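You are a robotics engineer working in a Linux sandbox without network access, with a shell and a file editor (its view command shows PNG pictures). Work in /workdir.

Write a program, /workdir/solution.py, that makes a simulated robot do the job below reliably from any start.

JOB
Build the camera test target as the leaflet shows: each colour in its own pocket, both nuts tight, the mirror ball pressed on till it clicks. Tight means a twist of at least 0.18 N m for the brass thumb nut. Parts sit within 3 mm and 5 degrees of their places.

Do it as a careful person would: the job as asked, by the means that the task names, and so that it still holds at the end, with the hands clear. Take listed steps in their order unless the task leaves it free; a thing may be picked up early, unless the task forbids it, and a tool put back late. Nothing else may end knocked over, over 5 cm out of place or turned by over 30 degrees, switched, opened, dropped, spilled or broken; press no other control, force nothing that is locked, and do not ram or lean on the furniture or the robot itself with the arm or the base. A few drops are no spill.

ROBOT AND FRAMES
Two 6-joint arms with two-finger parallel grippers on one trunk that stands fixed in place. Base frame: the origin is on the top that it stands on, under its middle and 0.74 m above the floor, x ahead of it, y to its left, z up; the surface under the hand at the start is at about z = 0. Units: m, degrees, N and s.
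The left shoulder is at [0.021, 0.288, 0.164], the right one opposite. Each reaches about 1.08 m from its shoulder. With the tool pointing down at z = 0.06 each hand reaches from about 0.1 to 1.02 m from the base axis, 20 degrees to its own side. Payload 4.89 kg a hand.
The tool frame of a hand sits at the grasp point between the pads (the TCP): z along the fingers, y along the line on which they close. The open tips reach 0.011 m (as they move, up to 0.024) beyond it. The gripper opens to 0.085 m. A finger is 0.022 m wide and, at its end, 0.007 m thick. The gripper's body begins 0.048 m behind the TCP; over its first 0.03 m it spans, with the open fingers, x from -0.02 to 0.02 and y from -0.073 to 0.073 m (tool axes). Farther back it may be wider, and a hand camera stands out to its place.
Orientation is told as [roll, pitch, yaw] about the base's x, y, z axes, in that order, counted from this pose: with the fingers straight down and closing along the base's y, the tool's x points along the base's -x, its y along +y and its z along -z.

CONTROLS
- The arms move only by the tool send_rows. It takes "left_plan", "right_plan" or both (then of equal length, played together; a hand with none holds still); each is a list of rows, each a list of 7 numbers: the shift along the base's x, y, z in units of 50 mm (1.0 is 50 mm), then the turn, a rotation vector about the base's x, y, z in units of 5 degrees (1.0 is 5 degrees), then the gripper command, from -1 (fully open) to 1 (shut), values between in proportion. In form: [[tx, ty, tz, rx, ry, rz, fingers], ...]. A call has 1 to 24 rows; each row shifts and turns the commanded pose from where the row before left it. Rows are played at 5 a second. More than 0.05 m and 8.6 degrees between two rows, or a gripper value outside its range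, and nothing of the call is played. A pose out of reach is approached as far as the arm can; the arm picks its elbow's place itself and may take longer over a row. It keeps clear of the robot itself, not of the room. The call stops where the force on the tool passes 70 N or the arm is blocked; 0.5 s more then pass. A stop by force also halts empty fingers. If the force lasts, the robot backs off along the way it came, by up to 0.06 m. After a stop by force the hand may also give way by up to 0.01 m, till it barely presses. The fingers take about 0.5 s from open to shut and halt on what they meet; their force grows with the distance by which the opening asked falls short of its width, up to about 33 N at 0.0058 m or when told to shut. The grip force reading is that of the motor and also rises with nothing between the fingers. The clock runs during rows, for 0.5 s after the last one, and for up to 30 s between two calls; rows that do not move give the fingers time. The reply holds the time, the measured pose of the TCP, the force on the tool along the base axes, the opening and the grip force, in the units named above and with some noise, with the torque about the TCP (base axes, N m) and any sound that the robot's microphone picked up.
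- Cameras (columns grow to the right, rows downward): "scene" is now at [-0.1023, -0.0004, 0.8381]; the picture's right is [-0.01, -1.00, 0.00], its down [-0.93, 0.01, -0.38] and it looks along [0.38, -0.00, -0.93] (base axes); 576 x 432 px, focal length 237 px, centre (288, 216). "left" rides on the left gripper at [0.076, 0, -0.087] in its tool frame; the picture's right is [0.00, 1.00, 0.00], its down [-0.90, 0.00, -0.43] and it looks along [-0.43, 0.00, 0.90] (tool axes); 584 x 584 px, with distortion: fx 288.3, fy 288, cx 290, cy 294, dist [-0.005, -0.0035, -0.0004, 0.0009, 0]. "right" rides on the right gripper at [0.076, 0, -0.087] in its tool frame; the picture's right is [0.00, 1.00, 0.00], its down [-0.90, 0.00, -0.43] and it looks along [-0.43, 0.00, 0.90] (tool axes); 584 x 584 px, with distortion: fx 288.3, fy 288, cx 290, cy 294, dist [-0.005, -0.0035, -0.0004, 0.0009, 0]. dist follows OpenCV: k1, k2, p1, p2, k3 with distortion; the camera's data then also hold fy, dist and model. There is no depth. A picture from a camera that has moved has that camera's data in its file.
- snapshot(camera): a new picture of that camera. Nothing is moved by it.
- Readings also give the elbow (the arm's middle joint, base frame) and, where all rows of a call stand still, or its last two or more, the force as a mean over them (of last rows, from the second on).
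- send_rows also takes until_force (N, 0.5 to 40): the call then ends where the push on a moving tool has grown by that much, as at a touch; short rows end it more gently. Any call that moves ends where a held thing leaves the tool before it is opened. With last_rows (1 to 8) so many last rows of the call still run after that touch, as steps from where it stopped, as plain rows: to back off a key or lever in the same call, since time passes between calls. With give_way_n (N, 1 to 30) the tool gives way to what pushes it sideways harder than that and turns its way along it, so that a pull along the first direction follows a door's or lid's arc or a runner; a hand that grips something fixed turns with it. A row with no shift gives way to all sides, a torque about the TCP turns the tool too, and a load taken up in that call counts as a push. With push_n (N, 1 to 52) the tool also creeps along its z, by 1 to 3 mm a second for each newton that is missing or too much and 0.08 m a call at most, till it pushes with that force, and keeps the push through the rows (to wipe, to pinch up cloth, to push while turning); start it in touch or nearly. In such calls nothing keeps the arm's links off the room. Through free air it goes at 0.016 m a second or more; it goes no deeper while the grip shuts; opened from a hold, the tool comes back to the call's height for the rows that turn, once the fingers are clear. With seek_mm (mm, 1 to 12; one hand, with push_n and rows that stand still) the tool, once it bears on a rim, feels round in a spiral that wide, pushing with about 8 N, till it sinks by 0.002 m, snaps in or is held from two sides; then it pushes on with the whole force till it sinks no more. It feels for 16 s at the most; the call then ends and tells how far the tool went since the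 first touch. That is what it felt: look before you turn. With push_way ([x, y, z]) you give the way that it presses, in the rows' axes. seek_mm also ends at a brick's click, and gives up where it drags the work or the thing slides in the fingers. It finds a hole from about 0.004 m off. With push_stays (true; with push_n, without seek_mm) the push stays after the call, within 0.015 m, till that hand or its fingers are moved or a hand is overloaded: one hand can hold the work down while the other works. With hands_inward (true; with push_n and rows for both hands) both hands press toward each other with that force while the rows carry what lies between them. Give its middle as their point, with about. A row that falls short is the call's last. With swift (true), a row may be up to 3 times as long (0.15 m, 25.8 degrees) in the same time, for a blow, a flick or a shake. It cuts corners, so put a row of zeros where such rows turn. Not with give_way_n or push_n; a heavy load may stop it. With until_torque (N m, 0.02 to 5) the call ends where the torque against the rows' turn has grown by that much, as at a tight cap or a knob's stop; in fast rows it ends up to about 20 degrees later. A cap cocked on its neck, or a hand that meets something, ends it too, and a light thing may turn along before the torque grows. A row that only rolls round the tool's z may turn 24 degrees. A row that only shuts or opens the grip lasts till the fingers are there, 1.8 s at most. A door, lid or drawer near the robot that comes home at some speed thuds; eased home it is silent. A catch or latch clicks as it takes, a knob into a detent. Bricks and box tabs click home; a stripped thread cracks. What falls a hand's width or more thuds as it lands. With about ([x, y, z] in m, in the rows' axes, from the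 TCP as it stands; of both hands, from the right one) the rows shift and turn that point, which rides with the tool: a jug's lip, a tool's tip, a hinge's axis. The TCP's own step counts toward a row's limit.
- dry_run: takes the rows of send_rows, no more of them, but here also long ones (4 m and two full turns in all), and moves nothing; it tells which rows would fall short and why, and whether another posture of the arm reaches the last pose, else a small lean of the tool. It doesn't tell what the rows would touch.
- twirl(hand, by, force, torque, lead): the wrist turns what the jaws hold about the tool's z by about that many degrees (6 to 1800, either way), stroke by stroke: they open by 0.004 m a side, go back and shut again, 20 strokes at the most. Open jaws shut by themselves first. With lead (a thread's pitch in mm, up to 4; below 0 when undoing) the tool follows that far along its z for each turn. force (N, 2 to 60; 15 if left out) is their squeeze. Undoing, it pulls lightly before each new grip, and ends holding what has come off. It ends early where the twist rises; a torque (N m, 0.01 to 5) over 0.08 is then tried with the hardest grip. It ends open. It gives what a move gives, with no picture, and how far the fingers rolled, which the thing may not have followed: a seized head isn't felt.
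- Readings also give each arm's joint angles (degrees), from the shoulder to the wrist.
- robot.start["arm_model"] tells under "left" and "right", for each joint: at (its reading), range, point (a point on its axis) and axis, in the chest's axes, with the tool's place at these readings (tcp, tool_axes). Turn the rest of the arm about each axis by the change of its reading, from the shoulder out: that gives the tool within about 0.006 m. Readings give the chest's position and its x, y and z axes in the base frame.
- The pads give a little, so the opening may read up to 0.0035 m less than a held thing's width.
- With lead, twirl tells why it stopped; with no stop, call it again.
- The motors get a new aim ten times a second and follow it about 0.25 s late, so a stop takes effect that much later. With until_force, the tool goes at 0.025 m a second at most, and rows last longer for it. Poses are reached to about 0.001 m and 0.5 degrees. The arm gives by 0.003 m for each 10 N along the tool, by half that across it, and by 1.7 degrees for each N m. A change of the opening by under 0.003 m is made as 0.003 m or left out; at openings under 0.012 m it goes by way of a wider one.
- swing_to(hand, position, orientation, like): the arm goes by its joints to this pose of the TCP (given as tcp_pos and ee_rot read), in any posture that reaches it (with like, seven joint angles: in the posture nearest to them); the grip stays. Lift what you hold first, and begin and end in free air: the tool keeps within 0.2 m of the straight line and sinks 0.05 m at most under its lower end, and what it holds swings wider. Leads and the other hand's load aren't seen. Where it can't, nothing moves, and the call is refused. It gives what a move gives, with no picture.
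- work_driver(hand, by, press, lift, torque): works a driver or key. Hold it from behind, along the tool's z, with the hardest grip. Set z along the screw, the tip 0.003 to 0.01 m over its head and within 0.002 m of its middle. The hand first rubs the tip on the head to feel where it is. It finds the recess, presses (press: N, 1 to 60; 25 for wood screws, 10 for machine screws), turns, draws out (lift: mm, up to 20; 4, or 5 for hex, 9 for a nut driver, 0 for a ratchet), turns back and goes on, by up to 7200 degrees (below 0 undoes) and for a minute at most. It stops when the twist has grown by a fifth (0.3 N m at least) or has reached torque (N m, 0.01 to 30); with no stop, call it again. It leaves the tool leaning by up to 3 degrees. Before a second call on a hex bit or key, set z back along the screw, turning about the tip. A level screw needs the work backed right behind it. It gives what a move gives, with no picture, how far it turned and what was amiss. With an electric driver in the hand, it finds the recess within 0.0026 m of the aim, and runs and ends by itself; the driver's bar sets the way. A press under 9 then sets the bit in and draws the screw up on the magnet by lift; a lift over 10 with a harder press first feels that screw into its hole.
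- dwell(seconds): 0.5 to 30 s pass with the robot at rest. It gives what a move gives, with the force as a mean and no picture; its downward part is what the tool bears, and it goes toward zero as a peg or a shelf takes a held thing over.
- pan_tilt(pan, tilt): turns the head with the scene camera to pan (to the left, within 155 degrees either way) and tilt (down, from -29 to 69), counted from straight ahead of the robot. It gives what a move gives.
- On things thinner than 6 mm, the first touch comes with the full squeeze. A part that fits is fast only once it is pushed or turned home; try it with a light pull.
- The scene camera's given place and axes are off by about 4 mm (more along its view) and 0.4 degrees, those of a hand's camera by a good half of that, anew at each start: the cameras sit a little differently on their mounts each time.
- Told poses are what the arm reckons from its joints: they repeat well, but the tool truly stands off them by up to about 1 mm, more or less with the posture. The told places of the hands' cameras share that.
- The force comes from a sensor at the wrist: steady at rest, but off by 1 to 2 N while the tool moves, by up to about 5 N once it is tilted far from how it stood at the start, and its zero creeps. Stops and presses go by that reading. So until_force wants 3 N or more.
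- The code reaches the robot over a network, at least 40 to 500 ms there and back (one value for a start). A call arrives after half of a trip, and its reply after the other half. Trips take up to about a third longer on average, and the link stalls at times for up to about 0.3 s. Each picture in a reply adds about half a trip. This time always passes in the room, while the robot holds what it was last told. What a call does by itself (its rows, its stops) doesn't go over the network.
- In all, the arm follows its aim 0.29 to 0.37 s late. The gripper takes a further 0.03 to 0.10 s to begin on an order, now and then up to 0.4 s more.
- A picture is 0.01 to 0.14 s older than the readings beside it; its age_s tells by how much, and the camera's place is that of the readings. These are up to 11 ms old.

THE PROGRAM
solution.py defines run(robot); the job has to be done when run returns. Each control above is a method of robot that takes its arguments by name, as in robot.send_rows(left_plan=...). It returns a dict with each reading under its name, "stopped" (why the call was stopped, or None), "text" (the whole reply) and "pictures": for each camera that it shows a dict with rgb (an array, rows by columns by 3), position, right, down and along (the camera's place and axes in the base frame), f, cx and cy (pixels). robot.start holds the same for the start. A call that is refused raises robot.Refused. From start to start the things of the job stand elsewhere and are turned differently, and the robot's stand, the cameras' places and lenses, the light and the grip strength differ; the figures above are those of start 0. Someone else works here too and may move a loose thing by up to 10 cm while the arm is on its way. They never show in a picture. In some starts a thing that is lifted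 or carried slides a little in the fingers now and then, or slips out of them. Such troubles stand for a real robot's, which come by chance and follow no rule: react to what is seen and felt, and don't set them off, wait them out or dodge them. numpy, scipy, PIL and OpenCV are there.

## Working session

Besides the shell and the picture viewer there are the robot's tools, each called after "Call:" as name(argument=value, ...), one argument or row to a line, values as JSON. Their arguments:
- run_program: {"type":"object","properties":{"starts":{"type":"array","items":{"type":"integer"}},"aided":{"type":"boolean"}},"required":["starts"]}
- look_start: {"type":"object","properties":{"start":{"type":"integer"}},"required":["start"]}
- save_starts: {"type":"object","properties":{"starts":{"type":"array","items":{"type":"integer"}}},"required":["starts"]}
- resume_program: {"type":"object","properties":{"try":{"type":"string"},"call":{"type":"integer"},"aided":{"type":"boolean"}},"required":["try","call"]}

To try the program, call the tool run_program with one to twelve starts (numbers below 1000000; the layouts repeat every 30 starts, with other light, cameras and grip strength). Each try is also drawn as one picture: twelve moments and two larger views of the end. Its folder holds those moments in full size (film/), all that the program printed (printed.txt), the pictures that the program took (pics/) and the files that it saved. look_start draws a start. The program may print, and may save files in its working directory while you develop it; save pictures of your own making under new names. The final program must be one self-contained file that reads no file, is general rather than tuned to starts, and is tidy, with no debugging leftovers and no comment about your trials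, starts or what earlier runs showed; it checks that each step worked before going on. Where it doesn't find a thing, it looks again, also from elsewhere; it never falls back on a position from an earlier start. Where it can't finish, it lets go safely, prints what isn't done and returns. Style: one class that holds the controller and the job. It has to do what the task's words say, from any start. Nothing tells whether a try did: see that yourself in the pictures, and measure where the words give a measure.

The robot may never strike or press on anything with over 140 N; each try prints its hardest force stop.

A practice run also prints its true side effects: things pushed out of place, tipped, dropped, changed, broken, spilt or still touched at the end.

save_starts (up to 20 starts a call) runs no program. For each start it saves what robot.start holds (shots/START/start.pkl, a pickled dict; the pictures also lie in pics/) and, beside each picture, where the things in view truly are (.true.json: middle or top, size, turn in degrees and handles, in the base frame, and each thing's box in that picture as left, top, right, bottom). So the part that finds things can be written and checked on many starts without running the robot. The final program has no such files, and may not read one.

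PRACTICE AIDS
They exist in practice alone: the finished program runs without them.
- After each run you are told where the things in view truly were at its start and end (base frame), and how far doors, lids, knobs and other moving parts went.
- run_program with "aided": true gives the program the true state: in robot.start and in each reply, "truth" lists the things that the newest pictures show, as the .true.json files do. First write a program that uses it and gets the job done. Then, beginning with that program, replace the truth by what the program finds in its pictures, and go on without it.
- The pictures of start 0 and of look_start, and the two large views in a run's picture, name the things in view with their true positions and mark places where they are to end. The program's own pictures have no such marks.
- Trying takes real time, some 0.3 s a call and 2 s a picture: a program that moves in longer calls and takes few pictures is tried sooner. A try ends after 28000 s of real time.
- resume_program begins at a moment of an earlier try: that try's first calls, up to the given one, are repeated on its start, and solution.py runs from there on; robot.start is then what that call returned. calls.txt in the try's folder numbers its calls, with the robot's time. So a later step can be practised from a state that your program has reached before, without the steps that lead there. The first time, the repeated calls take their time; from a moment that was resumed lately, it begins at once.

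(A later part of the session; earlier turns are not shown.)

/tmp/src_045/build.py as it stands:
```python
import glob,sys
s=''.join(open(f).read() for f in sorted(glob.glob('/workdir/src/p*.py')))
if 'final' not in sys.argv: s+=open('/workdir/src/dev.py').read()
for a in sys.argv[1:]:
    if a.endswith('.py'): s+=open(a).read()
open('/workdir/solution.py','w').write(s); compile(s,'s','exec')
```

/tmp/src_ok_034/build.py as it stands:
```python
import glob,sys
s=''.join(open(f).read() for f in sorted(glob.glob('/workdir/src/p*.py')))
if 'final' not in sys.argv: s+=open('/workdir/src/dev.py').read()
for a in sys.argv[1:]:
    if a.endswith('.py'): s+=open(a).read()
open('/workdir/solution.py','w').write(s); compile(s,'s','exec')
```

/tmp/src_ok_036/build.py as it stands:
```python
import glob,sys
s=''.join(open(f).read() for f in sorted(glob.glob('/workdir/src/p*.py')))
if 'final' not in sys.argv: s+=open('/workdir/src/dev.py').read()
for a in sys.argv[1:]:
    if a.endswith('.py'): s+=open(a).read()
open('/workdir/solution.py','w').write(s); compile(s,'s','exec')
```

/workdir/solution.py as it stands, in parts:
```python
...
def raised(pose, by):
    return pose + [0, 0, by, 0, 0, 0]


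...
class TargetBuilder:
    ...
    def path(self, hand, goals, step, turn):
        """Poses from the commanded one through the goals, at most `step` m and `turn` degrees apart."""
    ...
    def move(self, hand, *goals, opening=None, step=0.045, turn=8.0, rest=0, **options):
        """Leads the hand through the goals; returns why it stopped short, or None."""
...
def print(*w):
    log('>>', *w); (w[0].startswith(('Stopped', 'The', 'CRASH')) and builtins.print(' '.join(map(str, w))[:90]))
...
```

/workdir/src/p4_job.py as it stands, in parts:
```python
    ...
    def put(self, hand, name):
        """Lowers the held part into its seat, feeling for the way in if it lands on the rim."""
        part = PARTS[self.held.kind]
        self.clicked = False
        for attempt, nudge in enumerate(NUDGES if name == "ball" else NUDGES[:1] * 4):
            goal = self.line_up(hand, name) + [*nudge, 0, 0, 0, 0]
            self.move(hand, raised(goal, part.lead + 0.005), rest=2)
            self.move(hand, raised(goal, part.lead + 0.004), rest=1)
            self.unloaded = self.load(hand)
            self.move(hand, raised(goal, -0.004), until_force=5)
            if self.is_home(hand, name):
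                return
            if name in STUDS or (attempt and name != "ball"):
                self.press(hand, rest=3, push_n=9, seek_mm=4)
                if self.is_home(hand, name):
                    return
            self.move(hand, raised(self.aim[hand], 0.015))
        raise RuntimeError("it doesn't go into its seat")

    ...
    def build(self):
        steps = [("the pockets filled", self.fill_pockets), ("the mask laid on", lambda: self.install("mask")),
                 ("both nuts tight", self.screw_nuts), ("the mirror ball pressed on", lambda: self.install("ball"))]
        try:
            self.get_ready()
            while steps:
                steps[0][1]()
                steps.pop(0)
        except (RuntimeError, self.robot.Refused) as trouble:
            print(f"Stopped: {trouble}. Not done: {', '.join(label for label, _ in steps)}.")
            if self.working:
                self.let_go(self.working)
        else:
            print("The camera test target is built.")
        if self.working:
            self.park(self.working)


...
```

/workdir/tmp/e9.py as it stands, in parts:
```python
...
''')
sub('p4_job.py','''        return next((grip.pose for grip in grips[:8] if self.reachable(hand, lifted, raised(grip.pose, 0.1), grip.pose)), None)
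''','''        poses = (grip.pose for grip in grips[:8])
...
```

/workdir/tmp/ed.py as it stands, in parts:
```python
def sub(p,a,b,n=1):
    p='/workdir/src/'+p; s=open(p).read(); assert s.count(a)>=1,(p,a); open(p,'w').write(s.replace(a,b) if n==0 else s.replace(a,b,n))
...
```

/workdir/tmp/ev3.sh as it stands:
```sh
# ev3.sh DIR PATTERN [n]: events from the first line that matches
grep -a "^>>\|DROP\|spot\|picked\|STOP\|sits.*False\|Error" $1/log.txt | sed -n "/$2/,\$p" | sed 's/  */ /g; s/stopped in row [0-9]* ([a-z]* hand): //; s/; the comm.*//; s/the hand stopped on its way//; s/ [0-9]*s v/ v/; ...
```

Call:
resume_program(
  try="046_start121",
  call=627,
  aided=true,
)

```text
start 121: the program ran to its end; ended at 961 s after 122 calls; force stops 0; side effects: none; picture: runs/052_start121/film.png
truly, at the start (base frame, m): target base middle [0.251, -0.023, 0.02], turned -98.0 degrees; red block middle [0.289, -0.332, 0.013], turned 104.0 degrees; green block middle [0.349, -0.384, 0.013], turned -86.0 degrees; blue block middle [0.258, -0.238, 0.013], turned -86.0 degrees; white block middle [0.344, -0.308, 0.013], turned -86.0 degrees; grey block middle [0.27, -0.39, 0.013], turned -86.0 degrees; yellow block middle [0.338, -0.232, 0.013], turned -86.0 degrees; window mask middle [0.353, 0.305, 0.025], turned -94.0 degrees; brass thumb nut middle [0.228, 0.333, 0.012], turned -83.0 degrees; brass thumb nut middle [0.237, 0.263, 0.012], turned -83.0 degrees; mirror ball middle [0.243, 0.188, 0.035], turned -83.0 degrees; yellow t-shirt middle [0.568, -0.421, 0.036], its own corners (two of the hem, then the upper outer ends) [[0.489, -0.425, 0.005], [0.561, -0.417, 0.005], [0.617, -0.519, 0.005], [0.513, -0.344, 0.005]], the middle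 of its top edge [0.652, -0.444, 0.009], 20% lying open; blue washing tub middle [0.565, -0.43, 0.043], turned -90.0 degrees; target leaflet middle [0.568, -0.023, 0.133], turned -98.0 degrees; folded blue t-shirt middle [0.585, 0.435, 0.031], turned -89.0 degrees; folded red t-shirt middle [0.595, 0.439, 0.01], turned -91.0 degrees
truly, at the end (base frame, m): target base middle [0.252, -0.023, 0.02], turned -98.0 degrees; red block middle [0.263, 0.032, 0.019], turned 82.0 degrees; green block middle [0.256, -0.024, 0.019], turned 172.0 degrees; blue block middle [0.249, -0.08, 0.019], turned -98.0 degrees; white block middle [0.208, 0.039, 0.019], turned -98.0 degrees; grey block middle [0.2, -0.016, 0.019], turned -98.0 degrees; yellow block middle [0.192, -0.071, 0.019], turned -98.0 degrees; window mask middle [0.229, -0.02, 0.038], turned -98.0 degrees; brass thumb nut middle [0.229, 0.333, 0.012], turned -83.0 degrees; brass thumb nut middle [0.242, 0.083, 0.046], turned 131.0 degrees; mirror ball middle [0.243, 0.188, 0.035], turned -83.0 degrees; target leaflet middle [0.568, -0.023, 0.133], turned -98.0 degrees; mask tray middle [0.302, 0.266, 0.008], turned -83.0 degrees; block tray middle [0.304, -0.311, 0.006], turned -86.0 degrees; yellow t-shirt middle [0.568, -0.421, 0.036], its own corners (two of the hem, then the upper outer ends) [[0.489, -0.425, 0.005], [0.561, -0.417, 0.005], [0.617, -0.519, 0.005], [0.513, -0.344, 0.005]], the middle of its top edge [0.652, -0.444, 0.009], 20% lying open; blue washing tub middle [0.565, -0.43, 0.043], turned -90.0 degrees
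```

```bash
cd /workdir; W=150 sh tmp/ev3.sh runs/052_start121 "spot" 20; cat tmp/x_drop.py; W=150 sh tmp/ev3.sh runs/046_start122 "DROP.*ball" 12; grep -a -B6 -A4 "STOP 834" runs/046_start122/log.txt | cut -c1-200
```

```text
 [661 v5] spot [204.3 -62.9 49.5] - T(242 108 f-5 y-17 t90)
 [670 v8] spot [241.0 106.2 11.6] [ 244.4 116.1 12.1 -112.8 87.8] az -106 T(242 108 f-5 y-17 t90)
 [687 v11] pick first nut left [ 244.4 115.9 12.3 -110.7 86.8] pose [ 0.2 74. ] 0.0239
>> first nut: it has to be set upright first
 [714 v17] spot [350.9 278.9 14.0] [347.0 272.4 9.2 57.4 48.9] az 58 T(350 278 f-4 y92 t47)
 [730 v20] pick first nut left [347.6 272.0 9.7 56.7 48.7] pose [ 0. -118.1] 0.0239

class Dropper(Dev):
    EXTRA = False
    def carry(s, hand, goal):
        n = s.held.name
        if s.todo.get(n, 0) > 0 and apart(frame(goal[:3]), frame(s.aim[hand][:3])) > .08:
            s.todo[n] -= 1
            real = s.move
            def move(h, *goals, **k):
                s.move = real; del s.move
                poses = s.path(h, list(goals), .045, 8)[:60]
                cut = max(2, min(len(poses) - 1, int(len(poses) * s.rng.uniform(.1, 1.25))))
                rows = s.rows(h, poses[:cut + 1]) 
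                for r in rows[-2:]: r[6] = 1 - 2 * (PARTS[s.held.kind].width + .012) / OPEN
                for i in range(0, len(rows), 24)[::1]: s.reading = s.robot.send_rows(**{h + '_plan': rows[i:i + 24]})
                s.aim[h] = s.measured(h); s.move(h, raised(s.aim[h], .05), opening=.07); s.move(h, opening=0); s.look(h)
                s.note('DROP', n, s.aim[h][:3] * 1e3, s.truth(n))
                return 'dropped'
            s.move = move
        return super().carry(hand, goal)
    def screw_nuts(s):
        for n in STUDS: s.install(n)
        assert all(s.on_stud('left', n) for n in STUDS)
def run(robot):
    j = Dropper(Tap(robot)); j.rng = np.random.default_rng(int(abs(robot.start['left_tcp_pos'][0]) * 1e4))
    j.todo = {**{n: 1 for n in POCKETS}, 'mask': 1, 'first nut': 2, 'second nut': 2, 'ball': 2}
    try: j.build()
    except Exception: log(traceback.format_exc()); print('CRASH')
    pickle.dump(Dev.V, open('views.pkl', 'wb'))
 [1180 v247] DROP ball [ 208.8 -122.3 155.6 ] T(-117 -115 f-15 y61 t77)
 [1201 v253] spot [ 459.1 -184.3 67.7] - T(-116 -115 f-16 y61 t77)
 [1231 v256] spot [ 199.0 -124.4 14.6] - T(-116 -115 f-16 y61 t77)
>> ball: no way there is in reach
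 [1257 v262] spot [ 458.8 -184.2 68.4] - T(-116 -115 f-16 y61 t77)
 [1308 v265] spot [ 199.8 -124.7 14.9] - T(-116 -115 f-16 y61 t77)
>> ball: no place to look from is in reach
 [1326 v269] spot [485.8 -93.2 36.8] - T(-116 -115 f-16 y61 t77)
 [1335 v272] spot [279.6 -27.7 48.3] - T(-116 -115 f-16 y61 t77)
 [1352 v277] spot [ 466.2 -188.5 60.9] - T(-116 -115 f-16 y61 t77)
>> ball: no place to look from is in reach
 [1418 v277] spot [ 485.1 -233.9 41.7] - T(-116 -115 f-16 y61 t77)
   [805 1147s v183] found {'white': [307, -85, 22, 77]}
   [814 1167s v186] spot [307.03 -84.86  31.91] [303.76 -84.42  23.25 -12.74  23.87] az -13 T(306 -84 f16 y-103 t25)
   [826 1185s v188]   pull 1.2 False
   [827 1186s v188] picked True white block right [303.63 -84.75  24.44 -12.94  23.84] pose [  0.  -12.9] 0.036
   [831 1191s v189]   held [-0.04 -0.71 -0.56 -0.    0.19  0.02] r0.48 [293.04 -21.62  34.37  77.53   0.49] T(292 -21 f34 y-13 t1)
   [831 1191s v189]   base [-0.41 -0.33 -0.12  0.01 -0.    0.04] 0.81 0.25 goal [  0.   -24.02  77.31]
      STOP 834 stopped in row 1 (right hand): the force on the tool passed its limit at 70 N (the readings are from after the
   [834 1196s v189]   above 1.4 err [-0.14 -0.15  1.46 -0.1  -0.28  0.09] F [0.3, -0.9, -1.5]
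   [842 1207s v191]   sits white block True [ 0.52  0.05 -0.82 -0.09  0.09  0.31] r0.86 T(292 -21 f10 y-13 t0)
   [848 1214s v193]   sits blue block True [ 1.01 -0.24 -0.7   0.1   0.07 -0.29] r0.88 T(170 -50 f10 y-103 t0)
   [848 1214s v193]   sits green block True [-0.46  0.44 -0.8  -0.01  0.08 -0.04] r0.79 T(225 -63 f10 y-103 t0)
```

```bash
cd /workdir; cat runs/0[345]*/log.txt | grep -a HEARD | sed 's/.*\[//' | sed 's/[0-9.]\+/N/g' | sort | uniq -c | sort -rn | head; grep -a "nut \['" runs/045_start10[789]/log.txt | sed 's/.*log.txt: *//; s/np.float64//g' | cut -c1-230
```

```text
     43 'heard: snap']
[478 624s v66] first nut ['|', 0.03, 0.02, 0.01, 0.01, 0.03, 0.0, 0.02, 0.02, 0.02, 0.0, 0.01, '|', 0.02, 0.0, -0.01, 0.04, 0.03, 0.03, 0.02, 0.04, 0.03, 0.04, 0.05]
[513 672s v67] second nut ['|', 0.02, 0.03, 0.02, 0.02, 0.02, 0.02, 0.01, 0.04, 0.02, 0.03, -0.01, '|', 0.07, 0.08, 0.06, 0.06, 0.09, 0.1, 0.09, 0.15, 0.11]
[526 686s v68] first nut ['|', 0.13, 0.16]
[540 702s v69] first nut ['|', 0.01, 0.22, 0.27]
[561 726s v70] second nut ['|', 0.16, 0.17, 0.13, 0.13, 0.04, -0.11, 0.19, 0.2, 0.24, 0.22]
[579 748s v71] first nut ['|', 0.17, 0.07, -0.07, 0.22, 0.35, 0.42, 0.54]
[599 771s v72] second nut ['|', 0.13, 0.04, -0.08, 0.33, 0.33, 0.39, 0.36, 0.41, 0.49]
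[470 614s v65] first nut ['|', 0.04, 0.01, 0.02, 0.02, 0.01, 0.03, 0.02, 0.0, 0.01, 0.01, 0.03, '|', 0.02, 0.04, 0.01, 0.02, 0.04, 0.03, 0.03, 0.04, 0.04, 0.03, 0.08]
[502 654s v66] second nut ['|', 0.05, 0.03, 0.03, 0.03, 0.05, 0.04, 0.05, 0.06, 0.07, 0.05, 0.08, -0.01, 0.07, 0.07, 0.08, '|', 0.09, 0.1]
[514 667s v67] first nut ['|', 0.35]
[527 682s v68] first nut ['|', 0.11, 0.31]
[548 705s v69] second nut ['|', 0.16, 0.16, 0.18, 0.17, 0.21, 0.16, 0.26, 0.2, 0.22, 0.23]
[561 721s v70] first nut ['|', -0.06, 0.55]
[580 741s v71] second nut ['|', 0.27, 0.35, 0.45, 0.25, 0.11, -0.02, 0.41, 0.62]
[473 702s v65] first nut ['|', 0.03, 0.02, 0.02, 0.01, 0.01, 0.02, 0.02, 0.02, 0.03, 0.02, 0.03, '|', 0.01, 0.03, -0.01, 0.03, 0.03, 0.05, 0.03, 0.03, 0.04, 0.06, 0.01, -0.05]
[506 751s v66] second nut ['|', 0.03, 0.02, 0.04, 0.04, 0.02, 0.03, 0.04, 0.03, 0.05, 0.07, 0.09, 0.06, '|', -0.07, 0.11, 0.08, 0.07, 0.1, 0.1]
[518 766s v67] first nut ['|', 0.2]
[531 782s v68] first nut ['|', 0.26, 0.28]
[546 800s v69] second nut ['|', 0.14, 0.16, 0.22, 0.24]
[578 841s v70] first nut ['|', -0.05, 0.31, 0.28, 0.31, 0.14, 0.12, 0.05, -0.05, 0.16, 0.35, 0.28, 0.2, 0.1, -0.07, -0.11, 0.3, 0.25, 0.2, 0.16, 0.06, -0.06]
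[613 888s v71] second nut ['|', 0.29, 0.2, 0.12, 0.06, -0.01, 0.2, 0.3, 0.32, 0.33, 0.41, 0.31, 0.4, 0.32, 0.22, 0.16, 0.06, -0.02, 0.21, 0.39, 0.22, 0.22, 0.11, 0.06]
```

```bash
cd /workdir; python3 - <<'EOF'
import sys; sys.path.insert(0,'tmp')
from ed import *
sub('p4_job.py','''            self.move(hand, raised(goal, -0.004), until_force=5)
''','''            self.move(hand, raised(goal, -0.004), step=0.003, until_force=5)
''',1)
sub('p4_job.py','''        except (RuntimeError, self.robot.Refused) as trouble:
''','''        except (RuntimeError, ValueError, self.robot.Refused) as trouble:
''',1)
EOF
rm -rf /tmp/src_052; cp -r src /tmp/src_052; python3 src/build.py final; awk 'length>120' solution.py | wc -l; python3 -m pyflakes solution.py 2>&1 | head; wc solution.py; grep -n "#" solution.py | cut -c1-150
```

```text
0
python3.13: No module named pyflakes
 1543  9684 82942 solution.py
22:WORK_DEPTH = 0.385  # beyond this x the hand stays high, unless things seen there show that there is room
23:GIVE = 0.0003  # m for each N along the tool
34:COLOURS = {  # red, green and blue, as shares of the star labels' white
40:FREE_TURNS = 5.3  # till a nut nearly bears on the mask
42:TWISTS = (0, 0.09, 0.2, 0.38)  # N m, given to both nuts by turns
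43:TIGHT = 0.24  # N m; enough if the pads slip before the last twist is reached
44:SHALLOW = 0.002  # how far the fingertips pass the point that they hold, where there is no room for more
117:# An outline is an array of edge points, a row each: position, direction along the edge, the side from
118:# which it shows (zero: from all sides), and 1 for fine detail that only a close fit may use.
233:# outline: edges that are searched for, those at the height `face` first; period: turn after which it looks the same;
234:# feet: heights at which it may stand; plain: the least rating of a real one; body: points all over it;
235:# middle: its centre's height; radius: its reach round its axis; rights: the tilt from which it drops back upright;
236:# rests, props: tilts in which it can lie on the flat, or leaning on something;
237:# width, approach, release: openings; hold: where the tool's axis crosses its own; floor: the fingertips' height
238:# over its foot; leans: the tool's leans about the closing line, best first;
239:# lead: how far above its seat it first meets the base; play: how far above its seat it counts as home.
381:    # ---------------------------------------------------------------- moving
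522:    # ---------------------------------------------------------------- seeing
738:    # ---------------------------------------------------------------- finding
1032:    # ---------------------------------------------------------------- handling
1395:    # ---------------------------------------------------------------- screwing
1495:    # ---------------------------------------------------------------- the job
```

Call:
run_program(
  starts=[203,204,205,206,207,208,209,210,211,212],
)

```text
start 203: the program ran to its end; ended at 895 s after 662 calls; force stops 0; side effects: none; picture: runs/053_start203/film.png
truly, at the start (base frame, m): target base middle [0.314, 0.075, 0.02], turned 9.0 degrees; red block middle [0.256, -0.215, 0.013], turned 32.0 degrees; green block middle [0.36, -0.286, 0.013], turned -85.0 degrees; blue block middle [0.268, -0.141, 0.013], turned -85.0 degrees; white block middle [0.353, -0.21, 0.013], turned -85.0 degrees; grey block middle [0.28, -0.292, 0.013], turned -85.0 degrees; yellow block middle [0.347, -0.134, 0.013], turned -85.0 degrees; window mask middle [0.334, 0.316, 0.024], turned 89.0 degrees; brass thumb nut middle [0.22, 0.439, 0.012], turned -90.0 degrees; brass thumb nut middle [0.22, 0.369, 0.012], turned -90.0 degrees; mirror ball middle [0.217, 0.294, 0.035], turned -90.0 degrees; yellow t-shirt middle [0.568, -0.321, 0.036], its own corners (two of the hem, then the upper outer ends) [[0.489, -0.325, 0.005], [0.561, -0.317, 0.005], [0.617, -0.419, 0.005], [0.513, -0.244, 0.005]], the middle of its top edge [0.652, -0.344, 0.009], 20% lying open; folded blue t-shirt middle [0.585, 0.535, 0.031], turned -89.0 degrees; blue washing tub middle [0.565, -0.33, 0.043], turned -90.0 degrees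; folded red t-shirt middle [0.595, 0.539, 0.01], turned -91.0 degrees; target leaflet middle [0.6, 0.07, 0.133], turned -91.0 degrees
truly, at the end (base frame, m): target base middle [0.313, 0.077, 0.02], turned 8.0 degrees; red block middle [0.258, 0.073, 0.019], turned 8.0 degrees; green block middle [0.313, 0.081, 0.019], turned -81.0 degrees; blue block middle [0.368, 0.089, 0.019], turned -82.0 degrees; white block middle [0.265, 0.018, 0.019], turned -82.0 degrees; grey block middle [0.32, 0.026, 0.019], turned -82.0 degrees; yellow block middle [0.376, 0.033, 0.019], turned -82.0 degrees; window mask middle [0.316, 0.052, 0.038], turned -172.0 degrees; brass thumb nut middle [0.214, 0.038, 0.04], turned 126.0 degrees; brass thumb nut middle [0.42, 0.068, 0.04], turned 175.0 degrees; mirror ball middle [0.304, 0.142, 0.059], turned 165.0 degrees; folded blue t-shirt middle [0.585, 0.535, 0.031], turned -89.0 degrees; mask tray middle [0.284, 0.364, 0.008], turned -90.0 degrees; folded red t-shirt middle [0.595, 0.539, 0.01], turned -91.0 degrees
The camera test target is built.

start 204: the program ran to its end; ended at 991 s after 681 calls; force stops 0; side effects: none; picture: runs/053_start204/film.png
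truly, at the start (base frame, m): target base middle [0.286, 0.032, 0.02], turned 108.0 degrees; green block middle [0.311, -0.344, 0.013], turned -93.0 degrees; blue block middle [0.24, -0.188, 0.013], turned -93.0 degrees; white block middle [0.318, -0.247, 0.013], turned 18.0 degrees; yellow block middle [0.32, -0.193, 0.013], turned -93.0 degrees; window mask middle [0.298, 0.315, 0.025], turned -90.0 degrees; brass thumb nut middle [0.196, 0.39, 0.012], turned -90.0 degrees; brass thumb nut middle [0.196, 0.32, 0.012], turned -90.0 degrees; mirror ball middle [0.192, 0.245, 0.035], turned -90.0 degrees; yellow t-shirt middle [0.518, -0.371, 0.036], its own corners (two of the hem, then the upper outer ends) [[0.439, -0.375, 0.005], [0.511, -0.367, 0.005], [0.567, -0.469, 0.005], [0.463, -0.294, 0.005]], the middle of its top edge [0.602, -0.394, 0.009], 20% lying open; blue washing tub middle [0.515, -0.38, 0.043], turned -90.0 degrees; target leaflet middle [0.553, 0.047, 0.133], turned -92.0 degrees; folded blue t-shirt middle [0.535, 0.485, 0.031], turned -89.0 degrees; folded red t-shirt middle [0.545, 0.489, 0.01], turned -91.0 degrees; block tray middle [0.275, -0.266, 0.006], turned -93.0 degrees
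truly, at the end (base frame, m): target base middle [0.285, 0.035, 0.02], turned 109.0 degrees; red block middle [0.3, -0.019, 0.019], turned -161.0 degrees; green block middle [0.282, 0.034, 0.019], turned -71.0 degrees; blue block middle [0.263, 0.087, 0.019], turned -71.0 degrees; white block middle [0.353, -0.001, 0.019], turned 19.0 degrees; grey block middle [0.334, 0.052, 0.019], turned -71.0 degrees; yellow block middle [0.315, 0.105, 0.019], turned -161.0 degrees; window mask middle [0.309, 0.043, 0.038], turned -71.0 degrees; brass thumb nut middle [0.341, -0.056, 0.04], turned 140.0 degrees; brass thumb nut middle [0.274, 0.141, 0.04], turned -90.0 degrees; mirror ball middle [0.223, 0.013, 0.059], turned -180.0 degrees; folded blue t-shirt middle [0.535, 0.485, 0.031], turned -89.0 degrees; folded red t-shirt middle [0.545, 0.489, 0.01], turned -91.0 degrees; yellow t-shirt middle [0.518, -0.371, 0.036], its own corners (two of the hem, then the upper outer ends) [[0.439, -0.375, 0.005], [0.511, -0.367, 0.005], [0.567, -0.469, 0.005], [0.463, -0.294, 0.005]], the middle of its top edge [0.602, -0.394, 0.009], 20% lying open; blue washing tub middle [0.515, -0.38, 0.043], turned -90.0 degrees; mask tray middle [0.26, 0.315, 0.008], turned -90.0 degrees
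The camera test target is built.

start 205: the program ran to its end; ended at 1155 s after 729 calls; force stops 0; side effects: none; picture: runs/053_start205/film.png
truly, at the start (base frame, m): target base middle [0.317, 0.078, 0.02], turned -167.0 degrees; red block middle [0.262, -0.21, 0.013], turned -170.0 degrees; green block middle [0.355, -0.277, 0.013], turned -86.0 degrees; blue block middle [0.266, -0.13, 0.013], turned -86.0 degrees; white block middle [0.35, -0.201, 0.013], turned -86.0 degrees; grey block middle [0.275, -0.282, 0.013], turned -86.0 degrees; yellow block middle [0.345, -0.125, 0.013], turned -86.0 degrees; window mask middle [0.334, 0.363, 0.025], turned -90.0 degrees; brass thumb nut middle [0.232, 0.438, 0.012], turned -90.0 degrees; brass thumb nut middle [0.232, 0.368, 0.012], turned -90.0 degrees; mirror ball middle [0.228, 0.293, 0.035], turned -90.0 degrees; target leaflet middle [0.581, 0.068, 0.133], turned -94.0 degrees; folded blue t-shirt middle [0.585, 0.535, 0.031], turned -89.0 degrees; folded red t-shirt middle [0.595, 0.539, 0.01], turned -91.0 degrees; mask tray middle [0.296, 0.363, 0.008], turned -90.0 degrees; yellow t-shirt middle [0.568, -0.321, 0.036], its own corners (two of the hem, then the upper outer ends) [[0.489, -0.325, 0.005], [0.561, -0.317, 0.005], [0.617, -0.419, 0.005], [0.513, -0.244, 0.005]], the middle of its top edge [0.652, -0.344, 0.009], 20% lying open
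truly, at the end (base frame, m): target base middle [0.316, 0.079, 0.02], turned -167.0 degrees; red block middle [0.371, 0.088, 0.019], turned -167.0 degrees; green block middle [0.317, 0.075, 0.019], turned -77.0 degrees; blue block middle [0.262, 0.062, 0.019], turned -77.0 degrees; white block middle [0.358, 0.143, 0.019], turned -77.0 degrees; grey block middle [0.304, 0.13, 0.019], turned -77.0 degrees; yellow block middle [0.25, 0.116, 0.019], turned -77.0 degrees; window mask middle [0.31, 0.103, 0.038], turned 13.0 degrees; brass thumb nut middle [0.412, 0.126, 0.04], turned -179.0 degrees; mirror ball middle [0.331, 0.014, 0.059], turned 165.0 degrees; mask tray middle [0.296, 0.363, 0.008], turned -90.0 degrees; folded blue t-shirt middle [0.585, 0.535, 0.031], turned -89.0 degrees; folded red t-shirt middle [0.595, 0.539, 0.01], turned -91.0 degrees
first nut: the hand stopped on its way (stopped in row 5 (left hand): the held thing left the tool; the commanded pose is now the measured one)
first nut: it has to be set upright first
The camera test target is built.

start 206: the program ran to its end; ended at 823 s after 611 calls; force stops 0; side effects: none; picture: runs/053_start206/film.png
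truly, at the start (base frame, m): target base middle [0.2, 0.038, 0.02], turned -89.0 degrees; red block middle [0.213, -0.265, 0.013], turned -179.0 degrees; green block middle [0.312, -0.343, 0.013], turned -89.0 degrees; blue block middle [0.23, -0.192, 0.013], turned -89.0 degrees; white block middle [0.311, -0.267, 0.013], turned -89.0 degrees; grey block middle [0.232, -0.344, 0.013], turned -89.0 degrees; yellow block middle [0.31, -0.191, 0.013], turned -89.0 degrees; window mask middle [0.298, 0.315, 0.025], turned -90.0 degrees; brass thumb nut middle [0.196, 0.39, 0.012], turned -90.0 degrees; brass thumb nut middle [0.196, 0.32, 0.012], turned -90.0 degrees; mirror ball middle [0.192, 0.245, 0.035], turned -90.0 degrees; target leaflet middle [0.526, 0.013, 0.133], turned -98.0 degrees; yellow t-shirt middle [0.518, -0.371, 0.036], its own corners (two of the hem, then the upper outer ends) [[0.439, -0.375, 0.005], [0.511, -0.367, 0.005], [0.567, -0.469, 0.005], [0.463, -0.294, 0.005]], the middle of its top edge [0.602, -0.394, 0.009], 20% lying open; blue washing tub middle [0.515, -0.38, 0.043], turned -90.0 degrees; folded blue t-shirt middle [0.535, 0.485, 0.031], turned -89.0 degrees; folded red t-shirt middle [0.545, 0.489, 0.01], turned -91.0 degrees
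truly, at the end (base frame, m): target base middle [0.2, 0.038, 0.02], turned -89.0 degrees; red block middle [0.203, 0.095, 0.019], turned -179.0 degrees; green block middle [0.204, 0.039, 0.019], turned -89.0 degrees; blue block middle [0.205, -0.018, 0.019], turned -89.0 degrees; white block middle [0.147, 0.093, 0.019], turned -89.0 degrees; grey block middle [0.148, 0.037, 0.019], turned -88.0 degrees; yellow block middle [0.149, -0.019, 0.019], turned -88.0 degrees; window mask middle [0.176, 0.037, 0.038], turned -89.0 degrees; brass thumb nut middle [0.174, 0.142, 0.04], turned 156.0 degrees; brass thumb nut middle [0.179, -0.066, 0.04], turned 170.0 degrees; mirror ball middle [0.266, 0.04, 0.059], turned 180.0 degrees; folded blue t-shirt middle [0.535, 0.485, 0.031], turned -89.0 degrees; folded red t-shirt middle [0.545, 0.489, 0.01], turned -91.0 degrees; yellow t-shirt middle [0.518, -0.371, 0.036], its own corners (two of the hem, then the upper outer ends) [[0.439, -0.375, 0.005], [0.511, -0.367, 0.005], [0.567, -0.469, 0.005], [0.463, -0.294, 0.005]], the middle of its top edge [0.602, -0.394, 0.009], 20% lying open; blue washing tub middle [0.515, -0.38, 0.043], turned -90.0 degrees; mask tray middle [0.26, 0.315, 0.008], turned -90.0 degrees
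The camera test target is built.

start 207: the program ran to its end; ended at 914 s after 630 calls; force stops 0; side effects: none; picture: runs/053_start207/film.png
truly, at the start (base frame, m): target base middle [0.274, -0.019, 0.02], turned -103.0 degrees; red block middle [0.262, -0.334, 0.013], turned 91.0 degrees; green block middle [0.335, -0.394, 0.013], turned -87.0 degrees; blue block middle [0.247, -0.246, 0.013], turned -87.0 degrees; white block middle [0.331, -0.318, 0.013], turned -87.0 degrees; grey block middle [0.255, -0.398, 0.013], turned -87.0 degrees; yellow block middle [0.327, -0.242, 0.013], turned -87.0 degrees; window mask middle [0.333, 0.29, 0.025], turned 87.0 degrees; brass thumb nut middle [0.212, 0.344, 0.012], turned -92.0 degrees; brass thumb nut middle [0.211, 0.274, 0.012], turned -92.0 degrees; mirror ball middle [0.205, 0.199, 0.035], turned -92.0 degrees; target leaflet middle [0.553, 0.029, 0.133], turned -97.0 degrees; yellow t-shirt middle [0.568, -0.421, 0.036], its own corners (two of the hem, then the upper outer ends) [[0.489, -0.425, 0.005], [0.561, -0.417, 0.005], [0.617, -0.519, 0.005], [0.513, -0.344, 0.005]], the middle of its top edge [0.652, -0.444, 0.009], 20% lying open; blue washing tub middle [0.565, -0.43, 0.043], turned -90.0 degrees; folded blue t-shirt middle [0.585, 0.435, 0.031], turned -89.0 degrees
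truly, at the end (base frame, m): target base middle [0.274, -0.018, 0.02], turned -103.0 degrees; red block middle [0.29, 0.037, 0.019], turned 77.0 degrees; green block middle [0.277, -0.019, 0.019], turned -103.0 degrees; blue block middle [0.265, -0.073, 0.019], turned -103.0 degrees; white block middle [0.235, 0.049, 0.019], turned -103.0 degrees; grey block middle [0.223, -0.005, 0.019], turned -103.0 degrees; yellow block middle [0.211, -0.06, 0.019], turned -102.0 degrees; window mask middle [0.25, -0.013, 0.038], turned -103.0 degrees; brass thumb nut middle [0.227, -0.113, 0.04], turned -161.0 degrees; brass thumb nut middle [0.274, 0.089, 0.04], turned 122.0 degrees; mirror ball middle [0.338, -0.032, 0.059], turned -136.0 degrees; yellow t-shirt middle [0.568, -0.421, 0.036], its own corners (two of the hem, then the upper outer ends) [[0.489, -0.425, 0.005], [0.561, -0.417, 0.005], [0.617, -0.519, 0.005], [0.513, -0.344, 0.005]], the middle of its top edge [0.652, -0.444, 0.009], 20% lying open; blue washing tub middle [0.565, -0.43, 0.043], turned -90.0 degrees; folded blue t-shirt middle [0.585, 0.435, 0.031], turned -89.0 degrees; block tray middle [0.291, -0.32, 0.006], turned -87.0 degrees
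The camera test target is built.

start 208: the program ran to its end; ended at 947 s after 730 calls; force stops 0; side effects: none; picture: runs/053_start208/film.png
truly, at the start (base frame, m): target base middle [0.291, 0.01, 0.02], turned 177.0 degrees; red block middle [0.275, -0.296, 0.013], turned -95.0 degrees; green block middle [0.349, -0.379, 0.013], turned -95.0 degrees; blue block middle [0.282, -0.221, 0.013], turned -95.0 degrees; white block middle [0.368, -0.307, 0.013], turned 32.0 degrees; grey block middle [0.269, -0.372, 0.013], turned -95.0 degrees; yellow block middle [0.361, -0.228, 0.013], turned -95.0 degrees; window mask middle [0.348, 0.265, 0.025], turned -90.0 degrees; brass thumb nut middle [0.246, 0.34, 0.012], turned -90.0 degrees; brass thumb nut middle [0.246, 0.27, 0.012], turned -90.0 degrees; mirror ball middle [0.242, 0.195, 0.035], turned -90.0 degrees; target leaflet middle [0.576, 0.001, 0.133], turned -94.0 degrees; yellow t-shirt middle [0.568, -0.42, 0.036], its own corners (two of the hem, then the upper outer ends) [[0.489, -0.425, 0.005], [0.561, -0.417, 0.005], [0.617, -0.519, 0.005], [0.513, -0.344, 0.005]], the middle of its top edge [0.652, -0.443, 0.009], 20% lying open; blue washing tub middle [0.565, -0.43, 0.043], turned -90.0 degrees; mask tray middle [0.31, 0.265, 0.008], turned -90.0 degrees; folded blue t-shirt middle [0.585, 0.436, 0.031], turned -89.0 degrees
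truly, at the end (base frame, m): target base middle [0.291, 0.011, 0.02], turned 176.0 degrees; red block middle [0.347, 0.004, 0.019], turned -94.0 degrees; green block middle [0.29, 0.008, 0.019], turned -94.0 degrees; blue block middle [0.234, 0.011, 0.019], turned -94.0 degrees; white block middle [0.35, 0.06, 0.019], turned -4.0 degrees; grey block middle [0.294, 0.063, 0.019], turned -94.0 degrees; yellow block middle [0.238, 0.067, 0.019], turned -93.0 degrees; window mask middle [0.293, 0.036, 0.038], turned -4.0 degrees; brass thumb nut middle [0.396, 0.028, 0.04], turned 166.0 degrees; brass thumb nut middle [0.189, 0.042, 0.04], turned 166.0 degrees; mirror ball middle [0.286, -0.055, 0.059], turned -105.0 degrees; yellow t-shirt middle [0.568, -0.42, 0.036], its own corners (two of the hem, then the upper outer ends) [[0.489, -0.425, 0.005], [0.561, -0.417, 0.005], [0.617, -0.519, 0.005], [0.513, -0.344, 0.005]], the middle of its top edge [0.652, -0.443, 0.009], 20% lying open; blue washing tub middle [0.565, -0.43, 0.043], turned -90.0 degrees; folded blue t-shirt middle [0.585, 0.436, 0.031], turned -89.0 degrees
red block: the hand stopped on its way (stopped in row 6 (right hand): the held thing left the tool; the commanded pose is now the measured one)
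white block: the hand stopped on its way (stopped in row 6 (right hand): the held thing left the tool; the commanded pose is now the measured one)
The camera test target is built.

start 209: the program ran to its end; ended at 1144 s after 808 calls; force stops 0; side effects: none; picture: runs/053_start209/film.png
truly, at the start (base frame, m): target base middle [0.251, -0.022, 0.02], turned -153.0 degrees; red block middle [0.262, -0.299, 0.013], turned -12.0 degrees; green block middle [0.354, -0.38, 0.013], turned -91.0 degrees; blue block middle [0.278, -0.226, 0.013], turned -91.0 degrees; white block middle [0.356, -0.304, 0.013], turned -91.0 degrees; grey block middle [0.274, -0.378, 0.013], turned -91.0 degrees; yellow block middle [0.358, -0.228, 0.013], turned -91.0 degrees; window mask middle [0.338, 0.263, 0.025], turned -94.0 degrees; brass thumb nut middle [0.241, 0.345, 0.012], turned -94.0 degrees; brass thumb nut middle [0.237, 0.275, 0.012], turned -94.0 degrees; mirror ball middle [0.228, 0.201, 0.035], turned -94.0 degrees; target leaflet middle [0.579, 0.006, 0.133], turned -92.0 degrees; folded blue t-shirt middle [0.585, 0.435, 0.031], turned -89.0 degrees; folded red t-shirt middle [0.595, 0.439, 0.01], turned -91.0 degrees; yellow t-shirt middle [0.568, -0.421, 0.036], its own corners (two of the hem, then the upper outer ends) [[0.489, -0.425, 0.005], [0.561, -0.417, 0.005], [0.617, -0.519, 0.005], [0.513, -0.344, 0.005]], the middle of its top edge [0.652, -0.444, 0.009], 20% lying open; blue washing tub middle [0.565, -0.43, 0.043], turned -90.0 degrees
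truly, at the end (base frame, m): target base middle [0.251, -0.021, 0.02], turned -153.0 degrees; red block middle [0.302, 0.0, 0.019], turned 27.0 degrees; green block middle [0.252, -0.025, 0.019], turned -64.0 degrees; blue block middle [0.202, -0.05, 0.019], turned -63.0 degrees; white block middle [0.277, 0.051, 0.019], turned -63.0 degrees; grey block middle [0.227, 0.026, 0.019], turned -63.0 degrees; yellow block middle [0.178, 0.0, 0.019], turned -63.0 degrees; window mask middle [0.239, 0.001, 0.038], turned 27.0 degrees; brass thumb nut middle [0.147, -0.046, 0.04], turned -147.0 degrees; brass thumb nut middle [0.333, 0.047, 0.04], turned 64.0 degrees; mirror ball middle [0.28, -0.08, 0.059], turned -140.0 degrees; yellow t-shirt middle [0.568, -0.421, 0.036], its own corners (two of the hem, then the upper outer ends) [[0.489, -0.425, 0.005], [0.561, -0.417, 0.005], [0.617, -0.519, 0.005], [0.513, -0.344, 0.005]], the middle of its top edge [0.652, -0.444, 0.009], 20% lying open; blue washing tub middle [0.565, -0.43, 0.043], turned -90.0 degrees; folded blue t-shirt middle [0.585, 0.435, 0.031], turned -89.0 degrees; block tray middle [0.316, -0.303, 0.006], turned -91.0 degrees
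first nut: it isn't where it was
first nut: the fingers met something
first nut: the fingers met something
first nut: the fingers met something
The camera test target is built.

start 210: the program ran to its end; ended at 898 s after 697 calls; force stops 0; side effects: none; picture: runs/053_start210/film.png
truly, at the start (base frame, m): target base middle [0.23, 0.019, 0.02], turned -93.0 degrees; red block middle [0.225, -0.289, 0.013], turned 92.0 degrees; green block middle [0.311, -0.347, 0.013], turned -91.0 degrees; blue block middle [0.233, -0.194, 0.013], turned -91.0 degrees; white block middle [0.318, -0.258, 0.013], turned 151.0 degrees; grey block middle [0.231, -0.346, 0.013], turned -91.0 degrees; yellow block middle [0.313, -0.195, 0.013], turned -91.0 degrees; window mask middle [0.298, 0.315, 0.025], turned -90.0 degrees; brass thumb nut middle [0.196, 0.32, 0.012], turned -90.0 degrees; mirror ball middle [0.192, 0.245, 0.035], turned -90.0 degrees; yellow t-shirt middle [0.518, -0.371, 0.036], its own corners (two of the hem, then the upper outer ends) [[0.439, -0.375, 0.005], [0.511, -0.367, 0.005], [0.567, -0.469, 0.005], [0.463, -0.294, 0.005]], the middle of its top edge [0.602, -0.394, 0.009], 20% lying open; blue washing tub middle [0.515, -0.38, 0.043], turned -90.0 degrees; target leaflet middle [0.518, 0.042, 0.133], turned -95.0 degrees; folded blue t-shirt middle [0.535, 0.485, 0.031], turned -89.0 degrees; folded red t-shirt middle [0.545, 0.489, 0.01], turned -91.0 degrees; block tray middle [0.272, -0.27, 0.006], turned -91.0 degrees
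truly, at the end (base frame, m): target base middle [0.229, 0.018, 0.02], turned -93.0 degrees; red block middle [0.236, 0.074, 0.019], turned -4.0 degrees; green block middle [0.233, 0.019, 0.019], turned -94.0 degrees; blue block middle [0.23, -0.038, 0.019], turned -94.0 degrees; white block middle [0.18, 0.077, 0.019], turned 86.0 degrees; grey block middle [0.177, 0.021, 0.019], turned -94.0 degrees; yellow block middle [0.174, -0.034, 0.019], turned -93.0 degrees; window mask middle [0.204, 0.019, 0.038], turned -93.0 degrees; brass thumb nut middle [0.211, 0.124, 0.04], turned 151.0 degrees; brass thumb nut middle [0.199, -0.084, 0.04], turned 160.0 degrees; mirror ball middle [0.295, 0.015, 0.059], turned -180.0 degrees; folded blue t-shirt middle [0.535, 0.485, 0.031], turned -89.0 degrees; folded red t-shirt middle [0.545, 0.489, 0.01], turned -91.0 degrees; yellow t-shirt middle [0.518, -0.371, 0.036], its own corners (two of the hem, then the upper outer ends) [[0.439, -0.375, 0.005], [0.511, -0.367, 0.005], [0.567, -0.469, 0.005], [0.463, -0.294, 0.005]], the middle of its top edge [0.602, -0.394, 0.009], 20% lying open; blue washing tub middle [0.515, -0.38, 0.043], turned -90.0 degrees; mask tray middle [0.26, 0.315, 0.008], turned -90.0 degrees
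red block: it isn't in the fingers
white block: it isn't where it was
The camera test target is built.

start 211: the program ran to its end; ended at 831 s after 589 calls; force stops 0; side effects: none; picture: runs/053_start211/film.png
truly, at the start (base frame, m): target base middle [0.251, -0.023, 0.02], turned -98.0 degrees; red block middle [0.289, -0.332, 0.013], turned 104.0 degrees; green block middle [0.35, -0.384, 0.013], turned -86.0 degrees; blue block middle [0.258, -0.238, 0.013], turned -86.0 degrees; white block middle [0.344, -0.308, 0.013], turned -86.0 degrees; grey block middle [0.27, -0.39, 0.013], turned -86.0 degrees; yellow block middle [0.338, -0.232, 0.013], turned -86.0 degrees; window mask middle [0.353, 0.305, 0.025], turned -94.0 degrees; brass thumb nut middle [0.228, 0.333, 0.012], turned -83.0 degrees; brass thumb nut middle [0.237, 0.263, 0.012], turned -83.0 degrees; mirror ball middle [0.243, 0.188, 0.035], turned -83.0 degrees; yellow t-shirt middle [0.568, -0.42, 0.036], its own corners (two of the hem, then the upper outer ends) [[0.489, -0.425, 0.005], [0.561, -0.417, 0.005], [0.617, -0.519, 0.005], [0.513, -0.344, 0.005]], the middle of its top edge [0.652, -0.443, 0.009], 20% lying open; blue washing tub middle [0.565, -0.43, 0.043], turned -90.0 degrees; target leaflet middle [0.568, -0.023, 0.133], turned -98.0 degrees; block tray middle [0.304, -0.311, 0.006], turned -86.0 degrees; mask tray middle [0.301, 0.266, 0.008], turned -83.0 degrees
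truly, at the end (base frame, m): target base middle [0.251, -0.023, 0.02], turned -97.0 degrees; red block middle [0.261, 0.032, 0.019], turned 83.0 degrees; green block middle [0.254, -0.023, 0.019], turned -97.0 degrees; blue block middle [0.248, -0.079, 0.019], turned -97.0 degrees; white block middle [0.206, 0.039, 0.019], turned -97.0 degrees; grey block middle [0.199, -0.016, 0.019], turned -97.0 degrees; yellow block middle [0.192, -0.071, 0.019], turned -97.0 degrees; window mask middle [0.226, -0.02, 0.038], turned -97.0 degrees; brass thumb nut middle [0.24, 0.083, 0.04], turned 134.0 degrees; brass thumb nut middle [0.214, -0.123, 0.04], turned -131.0 degrees; mirror ball middle [0.316, -0.031, 0.059], turned -98.0 degrees; yellow t-shirt middle [0.568, -0.42, 0.036], its own corners (two of the hem, then the upper outer ends) [[0.489, -0.425, 0.005], [0.561, -0.417, 0.005], [0.617, -0.519, 0.005], [0.513, -0.344, 0.005]], the middle of its top edge [0.652, -0.443, 0.009], 20% lying open; blue washing tub middle [0.565, -0.43, 0.043], turned -90.0 degrees; folded blue t-shirt middle [0.585, 0.436, 0.031], turned -89.0 degrees; block tray middle [0.304, -0.311, 0.006], turned -86.0 degrees
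The camera test target is built.

start 212: the program ran to its end; ended at 1018 s after 690 calls; force stops 0; side effects: none; picture: runs/053_start212/film.png
truly, at the start (base frame, m): target base middle [0.226, -0.058, 0.02], turned 167.0 degrees; red block middle [0.232, -0.349, 0.013], turned -99.0 degrees; green block middle [0.299, -0.416, 0.013], turned -84.0 degrees; blue block middle [0.204, -0.272, 0.013], turned -84.0 degrees; white block middle [0.291, -0.34, 0.013], turned -84.0 degrees; grey block middle [0.219, -0.424, 0.013], turned -84.0 degrees; yellow block middle [0.284, -0.265, 0.013], turned -84.0 degrees; window mask middle [0.28, 0.21, 0.025], turned -99.0 degrees; brass thumb nut middle [0.19, 0.3, 0.012], turned -99.0 degrees; brass thumb nut middle [0.18, 0.231, 0.012], turned -99.0 degrees; mirror ball middle [0.164, 0.157, 0.035], turned -99.0 degrees; target leaflet middle [0.521, -0.055, 0.133], turned -80.0 degrees; mask tray middle [0.242, 0.216, 0.008], turned -99.0 degrees; folded blue t-shirt middle [0.535, 0.386, 0.031], turned -89.0 degrees
truly, at the end (base frame, m): target base middle [0.224, -0.058, 0.02], turned 167.0 degrees; red block middle [0.278, -0.073, 0.019], turned -103.0 degrees; green block middle [0.224, -0.061, 0.019], turned -103.0 degrees; blue block middle [0.169, -0.049, 0.019], turned -103.0 degrees; white block middle [0.291, -0.018, 0.019], turned -103.0 degrees; grey block middle [0.236, -0.007, 0.019], turned -103.0 degrees; yellow block middle [0.181, 0.006, 0.019], turned -102.0 degrees; window mask middle [0.23, -0.034, 0.038], turned -13.0 degrees; brass thumb nut middle [0.331, -0.057, 0.04], turned 137.0 degrees; brass thumb nut middle [0.128, -0.012, 0.04], turned 145.0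 degrees; mirror ball middle [0.21, -0.122, 0.059], turned -114.0 degrees; yellow t-shirt middle [0.518, -0.47, 0.036], its own corners (two of the hem, then the upper outer ends) [[0.439, -0.475, 0.005], [0.511, -0.467, 0.005], [0.567, -0.569, 0.005], [0.463, -0.394, 0.005]], the middle of its top edge [0.602, -0.493, 0.009], 20% lying open; blue washing tub middle [0.515, -0.48, 0.043], turned -90.0 degrees; folded blue t-shirt middle [0.535, 0.386, 0.031], turned -89.0 degrees; block tray middle [0.252, -0.344, 0.006], turned -84.0 degrees; folded red t-shirt middle [0.545, 0.39, 0.01], turned -91.0 degrees
white block: it isn't where it was
The camera test target is built.
```

```bash
cd /workdir
cmp solution.py runs/053_start203/solution.py && echo same; ls runs/053_start205 runs/053_start205/film; ls runs/053_start205/pics | tail -8; cat runs/053_start209/printed.txt
python3 - <<'EOF'
import numpy as np
# end truth as reported by run_program (mm, degrees): base, red, green, blue, white, grey, yellow, mask, nuts, ball
E={
203:[(313,77,8),(258,73,8),(313,81,-81),(368,89,-82),(265,18,-82),(320,26,-82),(376,33,-82),(316,52,-172),[(214,38),(420,68)],(304,142)],
204:[(285,35,109),(300,-19,-161),(282,34,-71),(263,87,-71),(353,-1,19),(334,52,-71),(315,105,-161),(309,43,-71),[(341,-56),(274,141)],(223,13)],
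205:[(316,79,-167),(371,88,-167),(317,75,-77),(262,62,-77),(358,143,-77),(304,130,-77),(250,116,-77),(310,103,13),[(412,126)],(331,14)],
206:[(200,38,-89),(203,95,-179),(204,39,-89),(205,-18,-89),(147,93,-89),(148,37,-88),(149,-19,-88),(176,37,-89),[(174,142),(179,-66)],(266,40)],
207:[(274,-18,-103),(290,37,77),(277,-19,-103),(265,-73,-103),(235,49,-103),(223,-5,-103),(211,-60,-102),(250,-13,-103),[(227,-113),(274,89)],(338,-32)],
208:[(291,11,176),(347,4,-94),(290,8,-94),(234,11,-94),(350,60,-4),(294,63,-94),(238,67,-93),(293,36,-4),[(396,28),(189,42)],(286,-55)],
209:[(251,-21,-153),(302,0,27),(252,-25,-64),(202,-50,-63),(277,51,-63),(227,26,-63),(178,0,-63),(239,1,27),[(147,-46),(333,47)],(280,-80)],
210:[(229,18,-93),(236,74,-4),(233,19,-94),(230,-38,-94),(180,77,86),(177,21,-94),(174,-34,-93),(204,19,-93),[(211,124),(199,-84)],(295,15)],
211:[(251,-23,-97),(261,32,83),(254,-23,-97),(248,-79,-97),(206,39,-97),(199,-16,-97),(192,-71,-97),(226,-20,-97),[(240,83),(214,-123)],(316,-31)],
212:[(224,-58,167),(278,-73,-103),(224,-61,-103),(169,-49,-103),(291,-18,-103),(236,-7,-103),(181,6,-102),(230,-34,-13),[(331,-57),(128,-12)],(210,-122)]}
S=[(-56,4),(0,4),(56,4),(-56,-52),(0,-52),(56,-52),(0,-24)]
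for k,e in E.items():
    b=e[0]; a=np.radians(b[2]); R=np.array([[np.cos(a),-np.sin(a)],[np.sin(a),np.cos(a)]]); loc=lambda p:R.T@(np.array(p[:2])-b[:2])
    d=[np.linalg.norm(loc(p)-s) for p,s in zip(e[1:8],S)]+[min(np.linalg.norm(loc(p)-(x,-24)) for x in(-104,104)) for p in e[8]]+[np.linalg.norm(loc(e[9])-(0,66))]
    t=[abs((p[2]-b[2]+45)%90-45) for p in e[1:8]]
    print(k,'worst off %.1f mm, %d deg; nuts listed %d'%(max(d),max(t),len(e[8])))
EOF
```

```text
same
runs/053_start205:
calls.txt
film
film.png
pics
printed.txt
solution.py

runs/053_start205/film:
00_0s.png
01_36s.png
02_80s.png
03_136s.png
04_198s.png
05_281s.png
06_394s.png
07_549s.png
08_716s.png
09_883s.png
10_1032s.png
11_1155s.png
763_left.json
763_left.png
772_left.json
772_left.png
781_left.json
781_left.png
785_left.json
785_left.png
first nut: it isn't where it was
first nut: the fingers met something
first nut: the fingers met something
first nut: the fingers met something
The camera test target is built.
203 worst off 1.3 mm, 1 deg; nuts listed 2
204 worst off 1.3 mm, 0 deg; nuts listed 2
205 worst off 1.1 mm, 0 deg; nuts listed 1
206 worst off 1.2 mm, 1 deg; nuts listed 2
207 worst off 1.4 mm, 1 deg; nuts listed 2
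208 worst off 1.2 mm, 1 deg; nuts listed 2
209 worst off 1.3 mm, 1 deg; nuts listed 2
210 worst off 1.2 mm, 1 deg; nuts listed 2
211 worst off 1.4 mm, 0 deg; nuts listed 2
212 worst off 2.1 mm, 1 deg; nuts listed 2
```

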